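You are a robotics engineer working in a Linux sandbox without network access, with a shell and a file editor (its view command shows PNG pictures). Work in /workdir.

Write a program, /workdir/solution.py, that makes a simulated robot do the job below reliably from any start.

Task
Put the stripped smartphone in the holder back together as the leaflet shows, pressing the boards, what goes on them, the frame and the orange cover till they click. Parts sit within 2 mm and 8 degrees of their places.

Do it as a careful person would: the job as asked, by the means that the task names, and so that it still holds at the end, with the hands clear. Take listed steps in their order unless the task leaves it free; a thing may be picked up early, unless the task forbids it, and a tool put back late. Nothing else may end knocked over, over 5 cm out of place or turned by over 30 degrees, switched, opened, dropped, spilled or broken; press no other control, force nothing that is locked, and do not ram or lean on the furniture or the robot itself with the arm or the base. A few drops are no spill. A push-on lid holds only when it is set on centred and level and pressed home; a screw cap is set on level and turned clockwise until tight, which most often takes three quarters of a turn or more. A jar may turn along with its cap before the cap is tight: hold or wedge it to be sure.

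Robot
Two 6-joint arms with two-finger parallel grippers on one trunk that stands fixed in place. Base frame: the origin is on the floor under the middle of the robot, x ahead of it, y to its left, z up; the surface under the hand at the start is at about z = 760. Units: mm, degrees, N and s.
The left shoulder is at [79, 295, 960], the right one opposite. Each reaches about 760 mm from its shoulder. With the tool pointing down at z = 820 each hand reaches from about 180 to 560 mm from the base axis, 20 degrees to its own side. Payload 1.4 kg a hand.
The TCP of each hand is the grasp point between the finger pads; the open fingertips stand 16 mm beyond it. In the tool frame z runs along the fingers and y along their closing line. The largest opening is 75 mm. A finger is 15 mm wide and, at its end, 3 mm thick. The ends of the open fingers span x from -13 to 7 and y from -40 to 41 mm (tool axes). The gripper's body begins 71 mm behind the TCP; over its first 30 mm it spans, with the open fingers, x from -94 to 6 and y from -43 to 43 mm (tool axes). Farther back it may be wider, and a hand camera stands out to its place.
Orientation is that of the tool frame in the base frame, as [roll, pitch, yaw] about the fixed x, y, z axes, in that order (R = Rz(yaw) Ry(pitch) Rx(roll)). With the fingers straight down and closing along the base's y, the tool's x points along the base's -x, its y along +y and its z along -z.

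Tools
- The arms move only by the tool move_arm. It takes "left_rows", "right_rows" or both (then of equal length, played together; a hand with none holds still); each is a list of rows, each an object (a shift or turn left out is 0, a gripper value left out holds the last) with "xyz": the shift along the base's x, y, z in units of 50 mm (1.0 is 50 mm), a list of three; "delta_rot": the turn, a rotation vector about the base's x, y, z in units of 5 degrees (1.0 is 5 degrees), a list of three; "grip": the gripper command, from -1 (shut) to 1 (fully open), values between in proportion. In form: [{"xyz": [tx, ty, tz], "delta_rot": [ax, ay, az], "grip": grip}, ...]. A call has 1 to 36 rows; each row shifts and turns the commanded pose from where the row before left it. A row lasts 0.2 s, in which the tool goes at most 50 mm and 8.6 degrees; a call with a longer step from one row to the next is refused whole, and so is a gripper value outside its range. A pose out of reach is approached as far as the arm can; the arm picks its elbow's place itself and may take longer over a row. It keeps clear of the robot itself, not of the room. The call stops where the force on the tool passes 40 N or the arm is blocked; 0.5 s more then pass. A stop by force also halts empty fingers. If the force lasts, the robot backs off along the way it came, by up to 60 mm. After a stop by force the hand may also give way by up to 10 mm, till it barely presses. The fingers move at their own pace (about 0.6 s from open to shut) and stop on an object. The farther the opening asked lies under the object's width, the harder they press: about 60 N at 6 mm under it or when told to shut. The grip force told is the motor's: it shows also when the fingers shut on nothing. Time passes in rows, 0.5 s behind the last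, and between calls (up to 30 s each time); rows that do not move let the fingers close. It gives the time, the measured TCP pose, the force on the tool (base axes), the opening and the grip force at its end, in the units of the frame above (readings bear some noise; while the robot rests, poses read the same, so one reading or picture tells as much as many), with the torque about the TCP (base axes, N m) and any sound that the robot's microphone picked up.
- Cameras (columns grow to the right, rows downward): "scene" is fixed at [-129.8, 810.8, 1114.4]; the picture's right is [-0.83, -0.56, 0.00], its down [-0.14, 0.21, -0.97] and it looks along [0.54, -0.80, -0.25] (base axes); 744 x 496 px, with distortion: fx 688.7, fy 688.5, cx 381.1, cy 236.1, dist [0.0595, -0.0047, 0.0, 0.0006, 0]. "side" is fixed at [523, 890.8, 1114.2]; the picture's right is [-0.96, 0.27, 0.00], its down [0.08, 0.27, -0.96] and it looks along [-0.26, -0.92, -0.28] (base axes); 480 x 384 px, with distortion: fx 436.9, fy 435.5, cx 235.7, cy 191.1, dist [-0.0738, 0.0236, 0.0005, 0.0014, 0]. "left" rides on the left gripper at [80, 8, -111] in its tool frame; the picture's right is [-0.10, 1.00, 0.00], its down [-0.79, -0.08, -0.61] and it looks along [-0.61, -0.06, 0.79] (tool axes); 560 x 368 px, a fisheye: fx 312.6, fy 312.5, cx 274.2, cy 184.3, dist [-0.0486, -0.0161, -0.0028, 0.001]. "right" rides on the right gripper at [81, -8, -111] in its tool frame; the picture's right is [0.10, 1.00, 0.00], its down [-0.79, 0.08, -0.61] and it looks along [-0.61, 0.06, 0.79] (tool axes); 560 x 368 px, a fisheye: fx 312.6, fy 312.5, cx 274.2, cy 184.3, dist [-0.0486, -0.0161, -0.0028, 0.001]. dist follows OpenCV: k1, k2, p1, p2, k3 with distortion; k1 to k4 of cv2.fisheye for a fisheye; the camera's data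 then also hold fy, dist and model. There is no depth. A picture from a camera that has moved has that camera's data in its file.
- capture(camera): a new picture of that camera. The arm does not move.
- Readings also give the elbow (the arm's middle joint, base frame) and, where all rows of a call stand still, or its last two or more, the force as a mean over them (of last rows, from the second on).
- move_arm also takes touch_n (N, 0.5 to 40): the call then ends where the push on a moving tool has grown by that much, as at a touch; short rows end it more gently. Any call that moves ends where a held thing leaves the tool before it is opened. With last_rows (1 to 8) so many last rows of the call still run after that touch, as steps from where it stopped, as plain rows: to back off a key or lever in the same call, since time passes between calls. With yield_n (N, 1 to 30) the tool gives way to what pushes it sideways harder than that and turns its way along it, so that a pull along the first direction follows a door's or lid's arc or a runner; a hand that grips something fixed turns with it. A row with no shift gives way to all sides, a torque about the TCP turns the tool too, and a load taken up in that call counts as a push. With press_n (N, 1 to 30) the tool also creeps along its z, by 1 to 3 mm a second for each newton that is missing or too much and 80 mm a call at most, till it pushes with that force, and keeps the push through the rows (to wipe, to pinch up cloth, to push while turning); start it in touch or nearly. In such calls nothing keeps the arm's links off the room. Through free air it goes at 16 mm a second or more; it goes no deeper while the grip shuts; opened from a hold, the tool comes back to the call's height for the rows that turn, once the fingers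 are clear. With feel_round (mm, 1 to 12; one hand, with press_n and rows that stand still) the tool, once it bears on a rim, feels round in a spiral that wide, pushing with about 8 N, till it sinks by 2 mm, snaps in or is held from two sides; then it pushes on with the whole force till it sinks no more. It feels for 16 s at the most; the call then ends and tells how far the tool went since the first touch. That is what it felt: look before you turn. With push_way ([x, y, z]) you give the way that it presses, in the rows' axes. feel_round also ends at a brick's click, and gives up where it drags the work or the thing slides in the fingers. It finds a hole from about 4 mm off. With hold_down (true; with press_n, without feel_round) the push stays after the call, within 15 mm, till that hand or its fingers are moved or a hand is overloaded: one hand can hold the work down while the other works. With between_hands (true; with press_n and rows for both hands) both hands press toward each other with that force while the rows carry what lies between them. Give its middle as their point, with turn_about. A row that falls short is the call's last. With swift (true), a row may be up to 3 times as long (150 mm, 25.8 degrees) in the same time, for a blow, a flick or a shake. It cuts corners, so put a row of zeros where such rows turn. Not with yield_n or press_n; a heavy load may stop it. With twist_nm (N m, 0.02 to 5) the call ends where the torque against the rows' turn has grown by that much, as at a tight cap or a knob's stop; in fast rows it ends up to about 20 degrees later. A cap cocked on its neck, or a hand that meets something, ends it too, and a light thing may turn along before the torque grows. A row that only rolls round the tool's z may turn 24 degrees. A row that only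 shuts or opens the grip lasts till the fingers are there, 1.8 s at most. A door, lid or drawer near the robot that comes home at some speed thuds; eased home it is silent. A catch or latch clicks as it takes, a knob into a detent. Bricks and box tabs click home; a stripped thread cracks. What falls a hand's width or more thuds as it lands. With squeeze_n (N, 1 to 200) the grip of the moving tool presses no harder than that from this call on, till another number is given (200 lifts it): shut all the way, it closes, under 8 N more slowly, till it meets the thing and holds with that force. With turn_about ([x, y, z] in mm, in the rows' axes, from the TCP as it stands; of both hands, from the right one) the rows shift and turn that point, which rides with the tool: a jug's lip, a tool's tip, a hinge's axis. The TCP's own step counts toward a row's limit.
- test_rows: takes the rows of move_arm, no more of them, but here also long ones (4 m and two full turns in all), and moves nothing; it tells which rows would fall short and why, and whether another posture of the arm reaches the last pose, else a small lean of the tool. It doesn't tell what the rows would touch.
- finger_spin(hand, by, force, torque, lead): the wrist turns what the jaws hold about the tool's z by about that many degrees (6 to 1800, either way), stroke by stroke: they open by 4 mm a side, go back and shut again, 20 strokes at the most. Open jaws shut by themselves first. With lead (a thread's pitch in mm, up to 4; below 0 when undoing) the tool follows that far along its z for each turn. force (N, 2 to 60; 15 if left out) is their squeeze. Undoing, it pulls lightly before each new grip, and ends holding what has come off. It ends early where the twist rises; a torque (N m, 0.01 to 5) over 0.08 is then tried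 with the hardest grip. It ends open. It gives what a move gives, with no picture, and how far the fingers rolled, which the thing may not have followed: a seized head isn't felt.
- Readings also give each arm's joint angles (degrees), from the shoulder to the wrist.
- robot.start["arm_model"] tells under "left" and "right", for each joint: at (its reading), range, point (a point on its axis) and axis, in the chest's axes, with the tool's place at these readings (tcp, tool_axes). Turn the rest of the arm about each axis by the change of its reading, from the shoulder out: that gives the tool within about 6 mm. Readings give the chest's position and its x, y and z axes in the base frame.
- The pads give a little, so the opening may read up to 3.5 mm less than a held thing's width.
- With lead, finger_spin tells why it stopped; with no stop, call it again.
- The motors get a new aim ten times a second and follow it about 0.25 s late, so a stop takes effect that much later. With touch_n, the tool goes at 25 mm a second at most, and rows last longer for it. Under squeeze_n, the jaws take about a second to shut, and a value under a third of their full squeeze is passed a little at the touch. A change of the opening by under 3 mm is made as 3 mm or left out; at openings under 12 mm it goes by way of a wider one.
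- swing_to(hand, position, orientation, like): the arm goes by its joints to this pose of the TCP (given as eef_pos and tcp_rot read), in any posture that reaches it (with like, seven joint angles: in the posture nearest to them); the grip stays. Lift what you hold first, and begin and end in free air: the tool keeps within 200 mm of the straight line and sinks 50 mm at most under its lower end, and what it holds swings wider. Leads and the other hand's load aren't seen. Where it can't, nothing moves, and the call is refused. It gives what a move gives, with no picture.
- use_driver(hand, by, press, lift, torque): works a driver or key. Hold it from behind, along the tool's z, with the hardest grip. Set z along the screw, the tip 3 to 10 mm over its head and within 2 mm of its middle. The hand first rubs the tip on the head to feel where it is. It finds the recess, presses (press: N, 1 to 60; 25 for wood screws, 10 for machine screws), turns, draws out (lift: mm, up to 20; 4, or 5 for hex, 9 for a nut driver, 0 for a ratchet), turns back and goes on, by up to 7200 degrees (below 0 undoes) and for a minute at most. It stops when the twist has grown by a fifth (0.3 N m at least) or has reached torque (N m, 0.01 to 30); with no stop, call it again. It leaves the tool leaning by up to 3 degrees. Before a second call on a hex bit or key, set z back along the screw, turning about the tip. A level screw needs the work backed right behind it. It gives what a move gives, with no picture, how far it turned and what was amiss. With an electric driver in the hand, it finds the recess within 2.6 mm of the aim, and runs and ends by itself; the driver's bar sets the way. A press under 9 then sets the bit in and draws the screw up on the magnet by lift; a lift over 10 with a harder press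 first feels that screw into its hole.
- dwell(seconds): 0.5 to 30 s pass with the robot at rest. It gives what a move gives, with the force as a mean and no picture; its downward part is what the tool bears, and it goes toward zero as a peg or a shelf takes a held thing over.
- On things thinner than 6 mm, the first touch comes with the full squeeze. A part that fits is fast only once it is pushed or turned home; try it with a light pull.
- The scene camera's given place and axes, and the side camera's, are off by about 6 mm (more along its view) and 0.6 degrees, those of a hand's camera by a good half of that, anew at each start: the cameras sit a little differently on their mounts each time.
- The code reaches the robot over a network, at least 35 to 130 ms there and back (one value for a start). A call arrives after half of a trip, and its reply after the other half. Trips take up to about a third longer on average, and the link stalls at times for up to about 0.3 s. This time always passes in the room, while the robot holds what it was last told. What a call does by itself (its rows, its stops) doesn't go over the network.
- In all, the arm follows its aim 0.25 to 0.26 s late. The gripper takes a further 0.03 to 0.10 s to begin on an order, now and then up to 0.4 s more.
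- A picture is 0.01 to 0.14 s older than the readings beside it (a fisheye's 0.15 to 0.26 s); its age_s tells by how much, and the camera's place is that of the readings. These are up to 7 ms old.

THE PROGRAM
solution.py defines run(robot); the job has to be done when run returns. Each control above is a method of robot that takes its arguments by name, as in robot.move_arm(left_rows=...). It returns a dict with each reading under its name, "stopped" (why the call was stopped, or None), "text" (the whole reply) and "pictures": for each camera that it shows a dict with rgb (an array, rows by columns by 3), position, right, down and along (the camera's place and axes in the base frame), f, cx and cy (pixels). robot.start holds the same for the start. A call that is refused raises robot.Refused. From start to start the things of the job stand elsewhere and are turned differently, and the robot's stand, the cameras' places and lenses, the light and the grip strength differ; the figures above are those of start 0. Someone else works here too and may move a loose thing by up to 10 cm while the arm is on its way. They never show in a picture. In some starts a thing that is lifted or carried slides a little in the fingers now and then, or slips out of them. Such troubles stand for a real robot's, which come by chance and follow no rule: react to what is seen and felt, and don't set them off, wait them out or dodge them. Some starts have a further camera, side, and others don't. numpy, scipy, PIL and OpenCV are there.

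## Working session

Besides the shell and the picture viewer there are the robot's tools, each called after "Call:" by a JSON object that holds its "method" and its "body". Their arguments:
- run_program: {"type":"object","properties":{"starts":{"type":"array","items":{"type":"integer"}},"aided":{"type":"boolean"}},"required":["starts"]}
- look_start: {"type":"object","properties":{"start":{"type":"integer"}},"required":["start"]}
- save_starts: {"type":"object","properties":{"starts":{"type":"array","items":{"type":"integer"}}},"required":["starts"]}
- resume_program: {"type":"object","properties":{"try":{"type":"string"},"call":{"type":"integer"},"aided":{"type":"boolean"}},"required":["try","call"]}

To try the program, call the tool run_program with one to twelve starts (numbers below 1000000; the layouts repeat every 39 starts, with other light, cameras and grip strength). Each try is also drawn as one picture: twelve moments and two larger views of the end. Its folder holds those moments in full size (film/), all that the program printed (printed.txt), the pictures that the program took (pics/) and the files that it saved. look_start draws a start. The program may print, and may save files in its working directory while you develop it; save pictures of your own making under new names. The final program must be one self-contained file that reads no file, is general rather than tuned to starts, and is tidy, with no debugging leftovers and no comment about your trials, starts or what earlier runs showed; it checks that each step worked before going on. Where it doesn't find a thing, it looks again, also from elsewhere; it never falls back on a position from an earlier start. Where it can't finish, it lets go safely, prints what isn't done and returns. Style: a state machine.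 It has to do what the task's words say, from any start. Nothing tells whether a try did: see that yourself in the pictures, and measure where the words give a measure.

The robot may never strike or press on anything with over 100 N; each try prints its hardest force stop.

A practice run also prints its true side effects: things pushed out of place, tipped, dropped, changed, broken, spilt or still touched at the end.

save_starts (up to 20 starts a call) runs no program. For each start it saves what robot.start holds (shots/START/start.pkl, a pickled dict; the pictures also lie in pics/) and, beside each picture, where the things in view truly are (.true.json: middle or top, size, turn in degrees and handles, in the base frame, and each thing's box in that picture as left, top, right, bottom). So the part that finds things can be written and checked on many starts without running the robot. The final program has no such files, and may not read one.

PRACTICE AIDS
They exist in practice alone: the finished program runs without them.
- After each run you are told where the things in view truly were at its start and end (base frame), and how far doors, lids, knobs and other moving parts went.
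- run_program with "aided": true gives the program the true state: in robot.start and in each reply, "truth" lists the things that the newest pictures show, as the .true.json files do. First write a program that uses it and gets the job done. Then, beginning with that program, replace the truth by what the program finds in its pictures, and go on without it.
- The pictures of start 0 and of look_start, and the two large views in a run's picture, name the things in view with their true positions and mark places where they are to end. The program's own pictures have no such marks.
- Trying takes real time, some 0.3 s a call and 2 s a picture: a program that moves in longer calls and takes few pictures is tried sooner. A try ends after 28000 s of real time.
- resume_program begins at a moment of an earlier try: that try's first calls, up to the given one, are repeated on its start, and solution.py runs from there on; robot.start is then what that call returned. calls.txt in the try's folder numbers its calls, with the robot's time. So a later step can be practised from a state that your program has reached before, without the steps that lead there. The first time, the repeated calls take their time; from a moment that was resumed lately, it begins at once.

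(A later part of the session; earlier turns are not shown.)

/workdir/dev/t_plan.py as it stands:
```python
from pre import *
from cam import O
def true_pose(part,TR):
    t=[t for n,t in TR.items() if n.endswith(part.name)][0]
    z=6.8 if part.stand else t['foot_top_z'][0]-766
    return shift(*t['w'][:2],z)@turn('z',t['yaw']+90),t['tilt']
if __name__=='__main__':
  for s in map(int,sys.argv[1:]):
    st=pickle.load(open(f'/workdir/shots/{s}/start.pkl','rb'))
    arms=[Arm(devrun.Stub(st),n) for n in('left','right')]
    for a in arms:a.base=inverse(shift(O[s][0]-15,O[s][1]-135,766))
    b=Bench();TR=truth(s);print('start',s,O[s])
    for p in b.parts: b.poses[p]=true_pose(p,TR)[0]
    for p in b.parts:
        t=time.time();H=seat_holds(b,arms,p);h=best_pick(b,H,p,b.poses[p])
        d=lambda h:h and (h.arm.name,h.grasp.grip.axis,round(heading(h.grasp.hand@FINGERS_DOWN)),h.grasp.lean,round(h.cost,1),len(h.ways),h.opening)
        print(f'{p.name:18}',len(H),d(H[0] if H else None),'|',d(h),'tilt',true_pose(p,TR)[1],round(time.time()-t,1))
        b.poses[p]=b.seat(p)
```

```bash
cd /workdir; for s in 32 4 28 10 1 8 5 30; do echo == $s; grep -v '^mount\|^   held\|^  q \|^  shut' runs/021_start$s/log.txt | sed 's/  */ /g; s/\[ /[/g' | python3 -c "
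import sys,re
for l in sys.stdin: print(re.sub(r'-?\d+\.\d+',lambda m:'%.1f'%float(m.group()),l),end='')"; done
```

```text
== 32
vibration motor right bearing 90 lean 0 t 45.1
 touch 0.1 -0.2 [-1.1 -0.8 5.6] [8.8 23.0 126.9 32.9 92.3 109.0]
 at grasp True 3 [-0.1 -0.9 0.3 0.1 -0.1 -0.8]
 held 0.8 [-0.1 0.6 0.0 0.4 -0.0 -0. ] vs plan [-0.1 0.5 0.4 0.4 -0.0 -0. ]
 way [1. 1.] (4, 5) 4 hover [-1.7 -2.3 4.5] landed [-2.1 -2.6 -0.4] drag [2.1 -0.7 -1.4] [2.2 1.4 -2.0] seen [0.4 1.4 0.1]
 level [0.7 1.7 -0.7 -1.2 0.3 0.3] wiggle [-3.5 -3.7 0.5] None
 way [1. -1.] (5, 7) 2 hover [-2.4 -2.0 3.9] landed [-3.9 -1.5 0.7] drag [-13.5 29.4 -4.5] [16.5 2.1 -3.1] seen [17.8 4.3 -1.6]
 level [15.8 -4.4 -1.6 0.4 1.0 -0.5] wiggle [-1.8 -4.0 0.2] None
 way [-1. 1.] (3, 5) 2 hover [-2.4 -1.8 3.7] landed [-2.6 -2.8 -0.0] drag [13.7 -5.5 -1.5 ] [12.4 1.0 -2.0] seen [13.3 2.2 -0.6]
 level [-13.8 2.4 -1.2 -0.9 -0.5 0.1] wiggle [-1.8 -8.0 0.3] None
 way [-1. -1.] (4, 5) 1 hover [-1.7 -2.5 2.8] landed [-1.3 -1.9 -0.6] drag [-0.3 -0.3 -0.9] [1.7 -0.3 -1.3] seen [0.5 -1.1 0.4 ]
 level [-0.8 0.8 -0.5 1.2 0.0 -0.2] wiggle [-3.6 -3.9 0.2] None
 opened 2.7
 final 1.6 0.7 [-0.6 0.2 0.0 -0.6 -1.4 16.0] t 154.0
charging board right bearing 0 lean 0 t 154.0
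 touch 0.1 -0.9 [0.4 -0.2 5.5] [13.4 50.2 79.1 53.5 92.1 12.6]
 at grasp True 6 [0.6 0.7 0.2 0.0 -0.3 -0.1]
 held 0.1 [-2.0 -0.0 -0.1 0.0 -0.1 -0.3 ] vs plan [-1.4 -0.0 0.1 0.0 -0.1 -0.3 ]
 way [1. 1.] (5, 7) 9 hover [-1.2 -2.4 5.0] landed [-0.6 -2.2 4.5] drag [1.5 -2.1 4.3] [1.2 -0.8 4.4] seen [0.6 -2.1 6.4]
 level [0.4 -2.3 6.0 -1.2 -0.0 -0.1] wiggle [-3. -4.2 0.6] None
 way [1. -1.] (3, 5) 10 hover [-4.1 -1.1 5.4] landed [-3.9 -1.4 5.1] drag [-3.6 -0.8 5.1] [-2.9 -0.6 4.9] seen [-3.8 -0.4 7.1]
 level [-4.0 0.7 6.5 0.6 0.5 0.6] wiggle [-1.7 -2.3 0.5] None
 way [-1. 1.] (4, 5) 10 hover [-2.4 -1.1 4.2 ] landed [-2.4 -1.1 3.9] drag [-1.8 -1.4 3.9] [-1.9 -1.1 3.8] seen [-2.2 -0.2 5.6]
 level [2.5 -0.4 6.1 -0.5 -0.6 -0.1] wiggle [-1.4 -1.7 -0.1] None
 way [-1. -1.] (5, 7) 10 hover [-1.0 0.0 4.9] landed [-0.7 -0.3 4.7] drag [-1.3 0.8 4.5] [-0.7 0.1 4.8] seen [-0.7 1.0 6.2]
 level [0.9 -0.8 6.4 0.8 -0.3 0.2] wiggle [-1.7 -1.7 -0.1] None
 press [-3.4 -3.5 32.7] None [0.3 -0.3 2.3]
 opened 2.6
 final 0.8 0.2 [-6.3 4.3 1.3 -0.9 -2.4 -0.9] t 319.8
loudspeaker right bearing 0 lean 0 t 319.8
 touch 0.4 0.2 [0.2 0.9 4.5] [47.2 50.5 77.6 53.5 91.8 37.9]
 at grasp True 2 [-0.5 -0.2 -0.3 -0.1 -0.2 0.5]
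 held 0.7 [0.9 0.1 -0.0 -0.1 0.9 0.2 ] vs plan [0.3 0.1 -0.3 -0.1 0.9 0.2 ]
 way [1. 1.] (3, 5) 3 hover [-2.1 -1.8 3.0] landed [-3.3 -5.2 -2.5] drag [7.6 -5.7 -3.1] [7.0 -4.6 -3.2] seen [6.4 -6.0 -1.4 ]
 level [6.5 -5.7 -1.2 -0.6 0.2 -0.1] wiggle [-10.4 -6.6 -0.0] None
 way [1. -1.] (4, 5) 8 hover [-2.1 -2.0 3.0] landed [-1.1 -2.1 1.1] drag [-0.8 12.9 -2.1] [12.1 6.3 -0.9] seen [12.7 6.8 0.4]
 level [12.4 -6.5 -0.9 0.4 0.7 -0.4] wiggle [-27.9 -19.1 1.8] None
 way [-1. 1.] (5, 7) 2 hover [-1.8 -2.8 2.6] landed [-3.0 -2.6 -3.0] drag [2.2 -2.5 -3.2] [2.1 1.6 -3.0] seen [1.2 0.7 -1.6]
 level [-1.5 0.6 -2.5 -0.6 -0.6 -0.2] wiggle [-8.9 -5.3 0.2] None
 press [1.6 0.6 23.9] None [4.3 -3.8 -5.1]
 way [-1. -1.] (3, 5) 3 hover [-1.7 -1.6 3.4] landed [-1.6 -2.7 -2.7] drag [-1.7 3.4 -2.8] [1.0 4.0 -2.9] seen [1.1 2.3 -1.7]
 level [-1.3 -2.4 -2.5 0.3 -0.8 0.1] wiggle [-4.3 -5.7 0.2] None
 opened 2.8
 final 2.6 0.7 [0.6 -2.3 -0.9 -2.0 0.8 -1.5] t 436.5
== 4
logic board left bearing 90 lean 0 t 45.0
 touch 0.0 -0.5 [0.3 0.1 5.6] [5.3 33.7 108.6 37.9 91.0 95.8]
 at grasp True 6 [0.4 -1.1 -0.5 -0.0 -0.2 -0.1]
 held 0.6 [0.2 -0.0 0.1 0.6 -0.6 0.1 ] vs plan [0.2 0.3 -0.4 0.6 -0.6 0.1 ]
 way [1. 1.] (3, 5) 2 hover [-2.5 -1.9 2.7] landed [-3.6 -2.1 -0.1] drag [0.4 -2.0 -0.4] [0.5 1.5 -0.3] seen [0.3 0.3 1.5]
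 level [0.3 0.3 1.1 -1.0 1.2 0.1] wiggle [-3.9 -3.1 0.0] None
 way [1. -1.] (4, 5) 3 hover [-1.8 -2.7 3.1] landed [-2.6 -2.4 0.6] drag [-3.8 1.7 0.8] [0.8 0.8 0.2 ] seen [0.4 0.2 2. ]
 level [0.5 -0.6 1.0 0.8 0.5 0.2] wiggle [-3.9 -3.8 -0.3] None
 way [-1. 1.] (5, 7) 2 hover [-2.5 -2.1 4.6] landed [0.1 -2.0 -0.4] drag [2.0 -1.3 -0.7] [2.1 -0.0 -1.1 ] seen [0.3 0.1 1.3]
 level [-0.4 0.1 0.9 -0.7 -0.7 0.1] wiggle [-3.6 -3.2 1.4] None
 press [-0.3 0.7 23.6] snap [-4.0 1.3 -5.0]
 opened 2.8
 final 1.8 0.6 [0.3 -0.3 0.0 0.5 -0.8 -0.0] t 131.3
shield can left bearing 0 lean 0 t 131.3
 touch 0.3 0.2 [-0.7 -0.4 5.6] [17.4 15.3 138.3 26.4 90.5 18.1]
 at grasp True 3 [0.2 0.7 0.2 0.1 0.3 1.0]
 held 0.8 [-1.4 0. -0.1 -0.1 2.9 0.2] vs plan [-1.1 0. 0.1 -0.1 2.9 0.2]
 way [1. 1.] (3, 5) 1 hover [-2.9 -1.8 3.6] landed [-2.9 -1.8 3.1] drag [12.9 -5.6 0.8] [8.8 3.0 0.4] seen [9.4 2.7 1.6]
 level [9.4 2.6 1.3 -1.3 0.3 -0.0] wiggle [-16.5 -12.2 0.6] None
 way [1. -1.] (4, 5) 6 hover [-1.6 -2.5 4.1] landed [-3.0 -3.0 0.0] drag [-2.5 3.5 -0.6 ] [1.3 2.5 -0.3] seen [0.1 2.0 1.6]
 level [0.2 -2.1 1.1 0.9 0.4 0.1] wiggle [-3.7 -3.1 0.2] None
 way [-1. 1.] (5, 7) 2 hover [-1.8 -2.3 4.4] landed [-0.1 -2.5 -0.3] drag [2.2 -3.0 -0.7] [1.3 -0.6 -0.8] seen [0.3 -2. 1.3]
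 level [-0.6 -1.5 1.3 -1.3 -0. 0.3] wiggle [-3.1 -3.7 0.4] None
 press [-0.7 0.3 23.4] snap [-0.6 -2.0 -3.8]
 opened 2.8
 final 0.7 0.6 [-0.9 -2.7 1.0 0.5 -3.4 -5.6] t 215.7
wide camera left bearing 0 lean 0 t 215.7
 touch 0.5 -0.1 [-0.4 -0.8 2.5] [-30.6 21.3 129.1 29.6 91.5 84.1]
 at grasp True 2 [-0.0 0.3 0.0 -0.4 -0. 0.3]
 held 0.6 [-1.0 -0.1 0.0 0.0 0.5 -0.0] vs plan [-1.1 -0.1 0.0 0.0 0.5 -0.0]
 way [1. 1.] (3, 5) 4 hover [-1.6 -2.1 3.7] landed [-1.2 -2.1 0.2] drag [2.4 -1.5 -0.5] [2.2 -0.4 -0.3] seen [0.8 -1.1 1.4]
 level [1.2 -0.6 0.9 -0.6 1.1 -0.1] wiggle [-3.7 -3.1 0.0] None
 way [1. -1.] (4, 5) 0 hover [-2.4 -2.4 2.8] landed [-1.7 -2.2 -0.6] drag [-1.8 0.5 -1.6] [2.2 1.2 -0.9] seen [0.9 -0.2 1.2]
 level [1.1 -0.2 0.8 1.3 0.1 0.2] wiggle [-3.3 -3.2 0.1] None
 way [-1. 1.] (5, 7) 1 hover [-2.5 -1.7 3.4 ] landed [-1.7 -1.3 0.2 ] drag [0.0 -1.0 -0.3] [-0.2 0.2 -0.3] seen [-0.9 -0.7 1.6]
 level [0.2 0.0 1.1 -1.3 -0.2 0.1] wiggle [-3.8 -3.6 0.6] None
 press [-0.7 0.3 23.1] snap [-0.2 -0.4 -3.9]
 opened 2.7
 final 1.8 0.6 [0.5 -0.0 0.0 1.4 -0.8 4.3] t 301.0
== 28
headphone module left bearing 0 lean -15 t 45.4
 touch -0.7 -1.4 [-1.5 -0.7 4.4] [7.3 22.0 135.3 39.0 89.9 0.2]
 at grasp True 6 [0.0 0.3 0.5 -0.2 0.1 0.3]
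 held 0.7 [0.3 -0.1 -0.0 0.1 -0.5 -0.2 ] vs plan [0.4 -0.1 0.4 0.1 -0.5 -0.2 ]
 way [-1. 1.] (3, 5) 2 hover [-1.6 -2.4 4.6] landed [-2.9 -2.2 0.1] drag [-0.2 -0.7 -0.3] [0.2 1.9 -1.3] seen [0.5 0.6 0.6]
 level [5.8 4.4 4.9 -0.8 -1.7 0.1] wiggle [-23.5 -18.2 -7.7 ] None
 way [-1. -1.] (4, 5) 6 hover [-1.7 -2.2 4.1] landed [-2.0 -2.4 0.0] drag [-2.8 1.4 -0.8] [0.5 0.6 -1.6] seen [0.4 -0.3 0.4]
 level [-0.4 0.2 0.2 1.2 -0.5 -0.4] wiggle [-4.5 -3.3 -0.6] None
 way [-1. 1.] (5, 7) 0 hover [-1.4 -2.6 4.2] landed [0.1 -2.4 1.2] drag [1.2 -1.1 -0.5] [1.0 0.7 -1.6 ] seen [0.5 0.6 0.4]
 level [-0.7 0.8 0.2 -1.5 -0.5 0.6] wiggle [-15.6 -11.6 0.6] None
 way [-1. -1.] (3, 5) 1 hover [-2.0 -2.8 2.9] landed [-2.1 -1.6 0.3] drag [-2.3 1.4 -0.1] [1.7 1.0 0.6] seen [1.1 0.3 2.4]
 level [-2.0 -4.9 1.5 0.2 -1.0 -0.1] wiggle [-10.0 -9.1 -0.6] None
 opened 3.0
 final 1.8 0.3 [3.9 -2.7 0.2 -0.5 0.2 -15.5] t 149.9
battery left bearing 90 lean -15 t 149.9
 touch 1.2 0.1 [0.3 -0.4 5. ] [53.9 49.8 83.5 61.3 86.0 12.9]
 at grasp True 8 [1.0 -0.3 0.3 -0.2 -0.1 0.1]
 held 0.9 [-0. -0.5 0.1 -0.8 0.1 0.0] vs plan [-0. 0.5 0.1 -0.8 0.1 0.0]
 way [1. 1.] (4, 5) 1 hover [-1.9 -1.7 4.0] landed [-1.4 -2.8 -0.3] drag [0.4 -1.9 -0.6 ] [1.0 2.6 -0.9] seen [0.4 0.5 1.5]
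 level [0.5 0.4 0.6 -1.3 1.2 0.1] wiggle [-3.3 -2.9 0.6] None
 way [1. -1.] (5, 7) 1 hover [-2.8 -2.5 4.5] landed [-2.0 -0.8 0.8] drag [-3.4 -0.1 -0.0] [0.8 -0.7 -0.4 ] seen [0.6 0.1 2.4]
 level [0.5 -0.3 0.9 0.2 0.6 0.3] wiggle [-2.5 -3.5 -0.5] None
 way [-1. 1.] (3, 5) 0 hover [-1.6 -1.7 4.5] landed [-2.9 -4.3 -0.5] drag [0.9 -4.1 -0.6] [0.6 -1.4 -0.8] seen [0.3 -2.4 1.9]
 level [-0.3 -0.7 2.0 -1.3 -0.2 0.1] wiggle [-22.8 -14.0 5.2] None
 way [-1. -1.] (4, 5) 2 hover [-2.2 -2.2 3.3 ] landed [-2.0 -1.6 0.4] drag [-1.5 -0.6 -0.3] [1.4 0.0 -0.3] seen [0.5 0.1 2.4]
 level [-0.3 -0.3 0.9 0.5 -1.3 -0.1] wiggle [-4.4 -4.2 -0.2] None
 opened 2.7
 final 3.0 0.6 [0.9 1.0 -1.5 1.4 1.3 0.6] t 251.9
mid frame left bearing 90 lean 0 t 251.9
 touch 0.8 0.4 [-2.2 -0.1 6.1] [-28.2 25.2 123.1 33.2 90.8 91.7]
 at grasp True 4 [-0.5 0.1 0.1 -0.1 -0.4 0.3]
 held 0.8 [0.1 0.5 0.2 -0.4 -0.6 -0.7] vs plan [0.1 -0.1 0.3 -0.4 -0.6 -0.7]
 way [1. 1.] (5, 7) 7 hover [-1.8 -2.6 3.7] landed [-0.9 -3.2 1.5] drag [2.1 -5.1 -0.6] [1.6 -2.1 -2.8] seen [2.8 -3.3 1.7]
 level [2.8 -3.3 1.8 -2.4 1.1 0.4] wiggle [-3.3 -1.8 0.7] None
 way [1. -1.] (3, 5) 4 hover [-2.8 -2.2 3.4] landed [-2.6 -1.6 1.4] drag [-4.1 1.5 1.0] [0.1 -1.6 0.2] seen [-1.8 -1.1 3.8]
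 level [0.5 -0.2 1.1 0.3 -0.1 -0.0] wiggle [-3.9 -3.1 -0.7] None
 way [-1. 1.] (4, 5) 1 hover [-2.4 -1.6 4. ] landed [-2.3 -1.9 1.2 ] drag [4.8 -0.8 -0.3] [4.3 2.2 -0.1 ] seen [3.1 2.6 1.4]
 level [-3.0 1.8 1.6 -0.5 -0.6 0.5] wiggle [-5.2 -4.8 0.7 ] None
 way [-1. -1.] (5, 7) 3 hover [-2.3 -1.6 3.1] landed [-2.7 -2.0 1.6] drag [-2.2 3.7 0.6] [4.8 -0.7 -1.4] seen [2.8 1.8 2.3]
 level [-3.0 -0.7 2.5 0.7 -1.5 -0.6] wiggle [-5.9 -5.4 0.1] None
 opened 2.9
 final 2.8 0.7 [-1.1 3.8 1.6 -0.5 -0.1 1. ] t 364.2
== 10
earpiece left bearing 0 lean 0 t 47.8
 touch 0.6 -0.2 [-4.8 1. 4.7] [8.4 48.9 81.4 51.1 91.6 -38.1 ]
 at grasp True 1 [0.3 -0.0 0.0 0. 0.3 0.3]
 held 0.7 [1.2 -0. 0.0 0.0 0.6 -0.1] vs plan [1.6 -0. 0.1 0.0 0.6 -0.1]
 way [-1. 1.] (3, 5) 6 hover [-1.7 -1.7 3.1] landed [-2.3 -1.8 -0.1] drag [1.2 -0.4 -0.4] [0.7 0.8 -0.9 ] seen [-0.1 0.2 1.2]
 level [0.0 0.4 0.3 -1.3 -0.1 0.0] wiggle [-3.3 -3.3 0.4] None
 way [-1. -1.] (4, 5) 2 hover [-2.2 -2.0 3.2] landed [-2.6 -1.3 1.1] drag [-2.3 1.4 0.5] [1.2 1.7 0.3] seen [0.3 0.3 1.8]
 level [-0.1 -0.2 0.4 1.2 -0.8 -0.1] wiggle [-4.7 -4.9 -0.0] None
 way [1. 1.] (5, 7) 0 hover [-1.9 -1.7 4.2] landed [-2.8 -1.1 0.1] drag [2.5 -1.0 -0.9] [2.4 1.6 -1.4] seen [1.4 0.3 0.1]
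 level [1.4 0.6 0.0 -1.8 1.1 0.1] wiggle [-4.3 -3.4 1.0] None
 way [-1. 1.] (3, 5) 2 hover [-2.4 -1.9 4.1] landed [-3.8 -2.4 0.8 ] drag [-3.3 1.5 -0.2] [0.7 0.6 -0.1] seen [0.1 0.2 1.5]
 level [-0.1 0.4 0.4 -1.4 0.2 0.2] wiggle [-4.0 -3.7 1.0] None
 opened 2.7
 final 1.4 0.7 [0.8 -0.4 0.2 0.5 3.3 0.2] t 148.9
logic board left bearing -90 lean 10 t 148.9
 touch 4.8 4.1 [0.6 -1.7 7.1] [24.4 49.4 77.3 50.0 81.4 -62.0]
 at grasp True 5 [-0.3 1.0 -0.2 0.2 -0.3 -0.1]
 empty
== 1
headphone module left bearing -90 lean 0 t 53.3
 touch 0.3 -0.9 [3.5 -4.4 6.5] [46.2 55.7 67.5 55.0 89.3 -70.8 ]
 at grasp True 3 [-0.6 -0.4 0.4 -0.4 -0.4 0.5]
 held 0.7 [-0. 2.2 -0.1 1.4 -0.0 -0.0] vs plan [-0. 3.0 0.3 1.4 -0.0 -0.0]
 way [-1. 1.] (3, 5) 1 hover [-1.5 -2.5 2.6] landed [-1.6 -2.8 2.1] drag [2.4 -4.1 1.6] [2.3 1.6 1.1 ] seen [1.1 1.4 3.1]
 level [-0.9 1.4 1.0 -1.0 -0.2 0.3] wiggle [-4.2 -3.8 0.8] None
 way [-1. -1.] (4, 5) 4 hover [-1.7 -2.7 4.6] landed [-1.6 -2.0 1.9] drag [-0.9 2.0 1.4] [2.0 1.9 -0.3] seen [0.7 -0.9 1.9]
 level [-0.7 0.9 1.0 0.8 -1.1 0.3 ] wiggle [-4.0 -5.3 0.8] None
 way [-1. 1.] (5, 7) 2 hover [-1.8 -2.1 3.4] landed [-1.1 -3.1 1.7] drag [2.3 -3.5 0.4] [2.8 1.7 -0.2] seen [0.8 1.6 1.8 ]
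 level [-0.7 1.6 1.0 -1.1 -0.7 -0.0] wiggle [-22.3 -20.0 4.1] None
 way [-1. -1.] (3, 5) 1 hover [-1.3 -1.8 4.2] landed [-1.3 -2.4 1.3] drag [0.3 0.1 -0.0] [1.9 0.1 -0.4 ] seen [0.4 -1.0 1.8]
 level [-0.4 1.3 1.2 1.0 -0.8 0.3] wiggle [-3.4 -4.5 0.7] None
 opened 3.0
 final 2.6 0.8 [0.6 0.8 0.1 -0.4 -0.3 -0.1] t 147.8
selfie camera left bearing 90 lean -15 t 147.8
 touch -0.1 -2.1 [-0.5 1.5 5.3] [26.9 62.1 59.2 51.3 103.9 -113.6]
 at grasp True 2 [-0.8 -0.4 0.1 -0.6 0.1 0.9]
 held 0.8 [0.0 -0.4 -0.0 0.1 0. 0.1] vs plan [0.0 -1.1 0.3 0.1 0. 0.1]
 way [1. 1.] (4, 5) 3 hover [-2.5 -1.9 4.2] landed [-3.4 -3.0 -0.7] drag [-0.6 -1.0 -1.9] [-0.7 0.4 -2.1] seen [-1.5 -1.0 0.8]
 level [-1.2 -0.8 0.6 -1.7 0.7 0.3 ] wiggle [-13.8 -10.2 0.4] None
 way [1. -1.] (5, 7) 2 hover [-1.5 -1.5 3.8] landed [-2.1 -2.1 -0.4] drag [-1.3 -0.1 -1.5] [1.8 0.1 -2.2] seen [0.8 -0.9 -0.3]
 level [1.0 0.6 -0.6 0.7 0.6 0.4] wiggle [-3.1 -3.9 -0.2] None
 way [-1. 1.] (3, 5) 4 hover [-2.5 -2.1 3.5] landed [-3.0 -2.2 -0.2] drag [-0.9 -2.0 -1.0] [-0.8 0.1 -1.7] seen [-1.6 -1.3 0.7 ]
 level [-0.8 0.8 -0.3 -0.6 -0.5 -0.2] wiggle [-3.1 -3.9 1.0] None
 way [-1. -1.] (4, 5) 1 hover [-2.0 -1.8 4.3] landed [-1.6 -2.2 -0.9] drag [0.4 -0.9 -2.3] [1.4 -1.0 -2.6] seen [0.6 -0.3 -0.3]
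 level [-0.9 0.2 -0.6 1.2 -1.1 -0.1] wiggle [-4.1 -3.5 0.1] None
 opened 2.7
 final 2.2 0.8 [0.3 0.7 -0.2 1.3 0.8 -1.7] t 251.2
battery left bearing 90 lean 0 t 251.2
 touch 0.7 -0.5 [2.5 -2.3 6.1] [48.3 58.3 62.5 57.6 89.7 52.3]
 at grasp True 6 [-0.5 0.2 0.5 -0.4 0.1 -0.1 ]
 held 0.7 [-0.1 1.4 0.2 0.9 -0.8 -0.1] vs plan [-0.1 0.9 0.6 0.9 -0.8 -0.1]
 way [-1. 1.] (5, 7) 5 hover [-2.1 -2.9 3.3] landed [0.0 -1.4 -0.3] drag [2.4 -1.6 -1.2] [2.7 0.7 -1.6] seen [0.5 0.4 1.6]
 level [-0.4 0.5 0.5 -1.0 -0.4 -0.1] wiggle [-3.1 -3.9 1.1] None
 way [-1. -1.] (3, 5) 2 hover [-2.2 -2.4 4.3] landed [-0.5 -2.4 0.1] drag [-0.4 0.3 0.0] [1.5 0.8 0.4] seen [0.4 0.6 2.2]
 level [-0.3 -0.6 1.3 1.1 -1.3 -0.1] wiggle [-4.5 -5.2 -0.3] None
 way [1. 1.] (4, 5) 1 hover [-2.5 -2.7 4.2] landed [-0.8 -3.2 0.0] drag [1.0 -2.3 -0.3] [0.7 1.7 -0.7] seen [0.6 -0.0 2.7]
 level [0.7 0.0 1.2 -1.4 0.3 -0.1] wiggle [-4.3 -4.7 0.6] None
 way [1. -1.] (5, 7) 2 hover [-2.2 -1.5 3.4] landed [-3.0 -1.7 0.7] drag [-3.9 0.9 -0.3 ] [0.6 -0.6 -0.4] seen [0.5 0.7 2.8]
 level [0.5 -0.7 1.0 0.6 -0.2 0.0] wiggle [-2.7 -3.6 -0.1] None
 opened 2.9
 final 2.9 0.6 [2.4 0.2 0.3 -0.2 0.2 0.1] t 357.6
== 8
vibration motor left bearing 0 lean 30 t 47.1
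 touch -0.0 -0.7 [0.4 -1.3 7.5] [-2.1 23.6 127.7 2.5 73.4 -30.1]
 at grasp True 3 [0.2 -0.6 0.2 0.1 0.0 -0.0]
 held 0.8 [2.5 -0.1 0.2 -0.1 0.3 0. ] vs plan [2.5 -0.1 0.5 -0.1 0.3 0. ]
 way [-1. 1.] (4, 5) 4 hover [-2.8 -1.9 3.3 ] landed [-2.1 -1.8 0.7] drag [-0.0 -2.1 -1.4] [-1.0 1. -1.4] seen [-2.1 0.6 1.4]
 level [1.3 0.6 0.2 -1.6 0.2 0.1] wiggle [-12.7 -18.5 10.9] None
 way [-1. -1.] (5, 7) 3 hover [-1.9 -2.5 3.3] landed [-3.7 -1.2 1.2] drag [-1.4 1.6 -0.1] [0.3 1.4 -0.9] seen [-3.1 -0.1 1.4]
 level [2.5 -0.2 0.2 0.4 -0.6 -0.8] wiggle [-4.7 -5.9 1.6] None
 way [-1. 1.] (3, 5) 5 hover [-2.6 -2.9 4.2] landed [-3.0 -3.1 0.6] drag [1.1 -4.8 -0.8] [-0.1 1.2 -0.7] seen [-0.7 -0.3 2.1]
 level [-3.0 2.3 0.7 -0.9 0.8 -0.0] wiggle [-19.3 -20.2 6.9] None
 way [-1. -1.] (4, 5) 3 hover [-2.0 -1.8 3.2] landed [-2.3 -2.5 0.8] drag [6.7 22.1 -4.1] [9.1 22.0 -4.3] seen [11.4 25.8 -1.1]
 level [-10.7 -25.9 -2.1 0.3 -0.4 -0.8] wiggle [-8.2 -2.9 0.3] None
 opened 2.8
 final -0.0 0.4 [-3.4 -3.3 -0.6 -1.4 -0.7 -15.2 ] t 166.7
charging board right bearing 0 lean 38 t 173.2
 touch 0.2 -1.7 [-4. -2.9 5.2] [29.5 58.9 66.3 18.4 108.6 21.2]
 at grasp True 9 [0.5 -0.5 0.3 0.3 0.1 -0.1]
 held 0.3 [-0.6 -0.3 -0.2 0.1 0.7 0.5] vs plan [-0.4 -0.3 0.4 0.1 0.7 0.5]
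 way [-1. -1.] (5, 7) 7 hover [-2.5 -2.5 3.8 ] landed [-2.0 -3.1 -2.0] drag [2.7 -3.7 -3.9] [3.6 8.0 -5.5] seen [3.8 9.2 -2.0]
 level [-3.8 -9.2 -1.8 0.3 -0.6 -0.3] wiggle [-2.6 -6.2 2.5] None
 way [-1. 1.] (3, 5) 3 hover [-2.3 -1.7 3.8] landed [-0.9 -2.5 -2.8 ] drag [1.7 2.4 -3.7] [6.2 2.1 -4.0] seen [4.9 1.4 -1.7]
 level [-4.9 1.4 -2.1 -1.5 -0.9 0.4] wiggle [-13.9 -18.1 0.2] None
trouble the right hand met something
== 5
selfie camera left bearing 90 lean -15 t 45.1
 not there 0.0
logic board left bearing 90 lean -30 t 53.7
 touch 2.6 -0.9 [-7.3 1. 5.7] [5.4 71.7 46.6 58.7 59.7 96.7]
 at grasp False 10 [1.8 -1.7 -1.8 -1.3 -0.2 0.7]
 held 0.4 [0.2 1.2 0.2 -0.3 -0.4 0.7] vs plan [0.2 1.7 -2.2 -0.3 -0.4 0.7]
 way [-1. 1.] (4, 5) 4 hover [-2.2 -1.9 2.7] landed [-2.6 -2.6 0.3] drag [7.6 -2.7 -1.3] [6.5 -0.4 -1.5] seen [7.2 -3.5 2.0]
 level [-7.2 -3.6 2.6 -0.8 -0.4 -0.4] wiggle [-18.4 -6.6 3.2] None
 way [-1. -1.] (5, 7) 4 hover [-2.6 -1.9 3.6] landed [-1.3 -1.1 -0.3] drag [-0.2 0.2 -1.7] [1.3 -0.0 -1.9] seen [0.1 0. 2.2]
 level [-0.1 0.1 1.9 0.7 -0.5 -0.1] wiggle [-3.9 -5.5 -0.3] None
 way [1. 1.] (3, 5) 2 hover [-1.6 -1.8 3.7] landed [0.5 -4.3 4.3] drag [10.4 0.1 1.0] [8.8 3.5 0.7] seen [8.9 1.7 2.4]
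 level [8.4 1.8 2.4 -1.0 0.6 0.3] wiggle [-12.9 -6.0 1.2] None
 way [1. -1.] (4, 5) 8 hover [-1.8 -2.5 4.4] landed [-1.7 -1.0 1.3] drag [-1.9 1.7 -0.4] [0.2 0.9 -0.2] seen [0.6 0.4 2.4]
 level [0.6 -0.7 1.6 -0.6 0.1 0.3] wiggle [-1.8 -3.9 -1.0] None
trouble the left hand met something
== 30
earpiece left bearing 0 lean 30 t 42.7
 touch 0.8 -0.3 [-0.7 0.3 6. ] [2.0 36.0 107.1 7.6 80.8 -20.3]
 at grasp True 2 [0.2 -0.5 -0.4 0.1 0.2 0.1]
 held 0.6 [1.2 -0. 0.1 -0.0 -0.9 0.0] vs plan [1.7 -0. -0.1 -0.0 -0.9 0.0]
 way [-1. 1.] (5, 7) 3 hover [-2.1 -1.2 3.5] landed [-3.9 -1.1 1.9 ] drag [1.4 -0.3 -1.2] [1.1 1.5 -1.4] seen [0.1 0.2 1.6 ]
 level [1.9 0.5 -0.6 -1.1 -0.4 0.4] wiggle [-18.4 -18.2 13. ] None
 way [-1. -1.] (3, 5) 5 hover [-2.2 -1.8 2.9] landed [-4.3 -1.3 1.1] drag [-3.2 2.1 0.1] [0.7 1.8 -0.3] seen [0.6 0.4 2.0]
 level [-0.2 -0.3 1.2 0.9 -0.9 0.1] wiggle [-4.1 -7.5 1.0] None
 way [1. 1.] (4, 5) 4 hover [-2.2 -1.8 2.5 ] landed [-0.6 -2.2 -0.8] drag [2.7 -0.0 -1.9] [2.9 1.5 -1.9] seen [2.9 0.3 0.0]
 level [3.1 0.6 -0.7 -0.9 0.4 0.3] wiggle [-2.6 -6.3 -0.0] None
 way [1. -1.] (5, 7) 2 hover [-2.4 -1.6 3.7] landed [-0.7 -2.3 -0.8] drag [-1.3 2.2 -2.5] [19.8 8.4 -1.0] seen [21.2 8.0 0.9]
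 level [17.2 -8.6 0.7 1.4 0.3 -0.1] wiggle [-14.0 -11.3 -0.1] None
 opened 2.5
 final 1.9 0.6 [0.9 -0.2 1.1 -0.2 -5.3 0.7] t 151.7
logic board left bearing 0 lean 30 t 151.7
 touch 0.4 -1.2 [-6.8 0.2 4.6] [8.9 52.6 76.2 20.8 94.4 4.2]
 at grasp True 5 [-0.1 0.3 -0.2 0.1 -0.3 -0.1]
 held 0.2 [-1.1 -0.0 0.1 -0.2 1.7 0.8] vs plan [-1.1 -0.0 -0.3 -0.2 1.7 0.8]
 way [1. 1.] (3, 5) 3 hover [-2.6 -2.2 4.4] landed [-4.2 -1.7 -4.6] drag [-1.3 -1.5 -4.0] [-3.2 13.8 -5.6] seen [-1.7 15.7 -3.3]
 level [-0.6 15.4 -2.0 -0.2 0.2 0.8 ] wiggle [-1.5 -3.9 -0.3] None
 way [1. -1.] (4, 5) 2 hover [-1.7 -2.8 2.6] landed [-3.9 -4.1 -0.9] drag [-17.8 -0.0 -11.3] [-13.8 0.0 -8.4] seen [-13.4 -1.1 -4.6]
 level [-13.1 0.8 -3.4 0.8 -0.0 -0.3] wiggle [-5.1 -5.7 -3.6] None
 way [-1. 1.] (5, 7) 1 hover [-1.8 -2.3 3.6] landed [-2.4 -2.1 -2.0] drag [0.1 -2.3 -4.4] [-0.2 0.1 -4.4] seen [-0.9 -2.9 -0.7]
 level [0.7 -2.9 -1.1 -1.9 -0.6 0.2] wiggle [-10.0 -18.5 4.9] None
 way [-1. -1.] (3, 5) 3 hover [-1.6 -2.3 3.9] landed [-1.7 -3.0 -2.3] drag [-0.3 -0.2 -3.7] [1.2 -0.4 -3.5] seen [0.0 -0.7 -0.6]
 level [-0.3 0.9 -1.8 0.6 -1.0 0.2] wiggle [-3.6 -7.9 1.3] None
trouble the left hand met something
```

```bash
cd /workdir; ls; ls dev dev/src; wc -l dev/src/* solution.py
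```

```text
dev
pics
runs
shots
solution.py
start0
t2.py
truth_tab.py
dev:
__pycache__
an14.py
an14b.py
an16.py
ba.pkl
ba.py
cal.py
cam.py
close.py
col.py
devrun.py
dyn.py
dyn2.py
edge.py
fba.py
fuse.py
gba.pkl
gba.py
gba2.py
guard.py
kin.py
leaf.py
mont.py
ortho.py
over.py
pba.py
pba_battery.pkl
pba_charging.pkl
pba_clip.pkl
pba_cover.pkl
pba_earpiece.pkl
pba_frame.pkl
pba_headphone.pkl
pba_logic.pkl
pba_loud.pkl
pba_main.pkl
pba_motor.pkl
pba_selfie.pkl
pba_shield.pkl
pba_sim.pkl
pba_strip.pkl
pba_wide.pkl
plot.py
pre.py
reach.py
s16_32.pkl
s16_9.pkl
src
t_find.py
t_mat.py
t_plan.py
truth.py
views.pkl
xl.py
zoom.py

dev/src:
10_geometry.py
20_shapes.py
25_parts.py
30_view.py
35_find.py
40_arm.py
50_grasp.py
60_plan.py
  101 dev/src/10_geometry.py
  101 dev/src/20_shapes.py
  209 dev/src/25_parts.py
  179 dev/src/30_view.py
  113 dev/src/35_find.py
  363 dev/src/40_arm.py
   76 dev/src/50_grasp.py
  121 dev/src/60_plan.py
   95 solution.py
 1358 total
```

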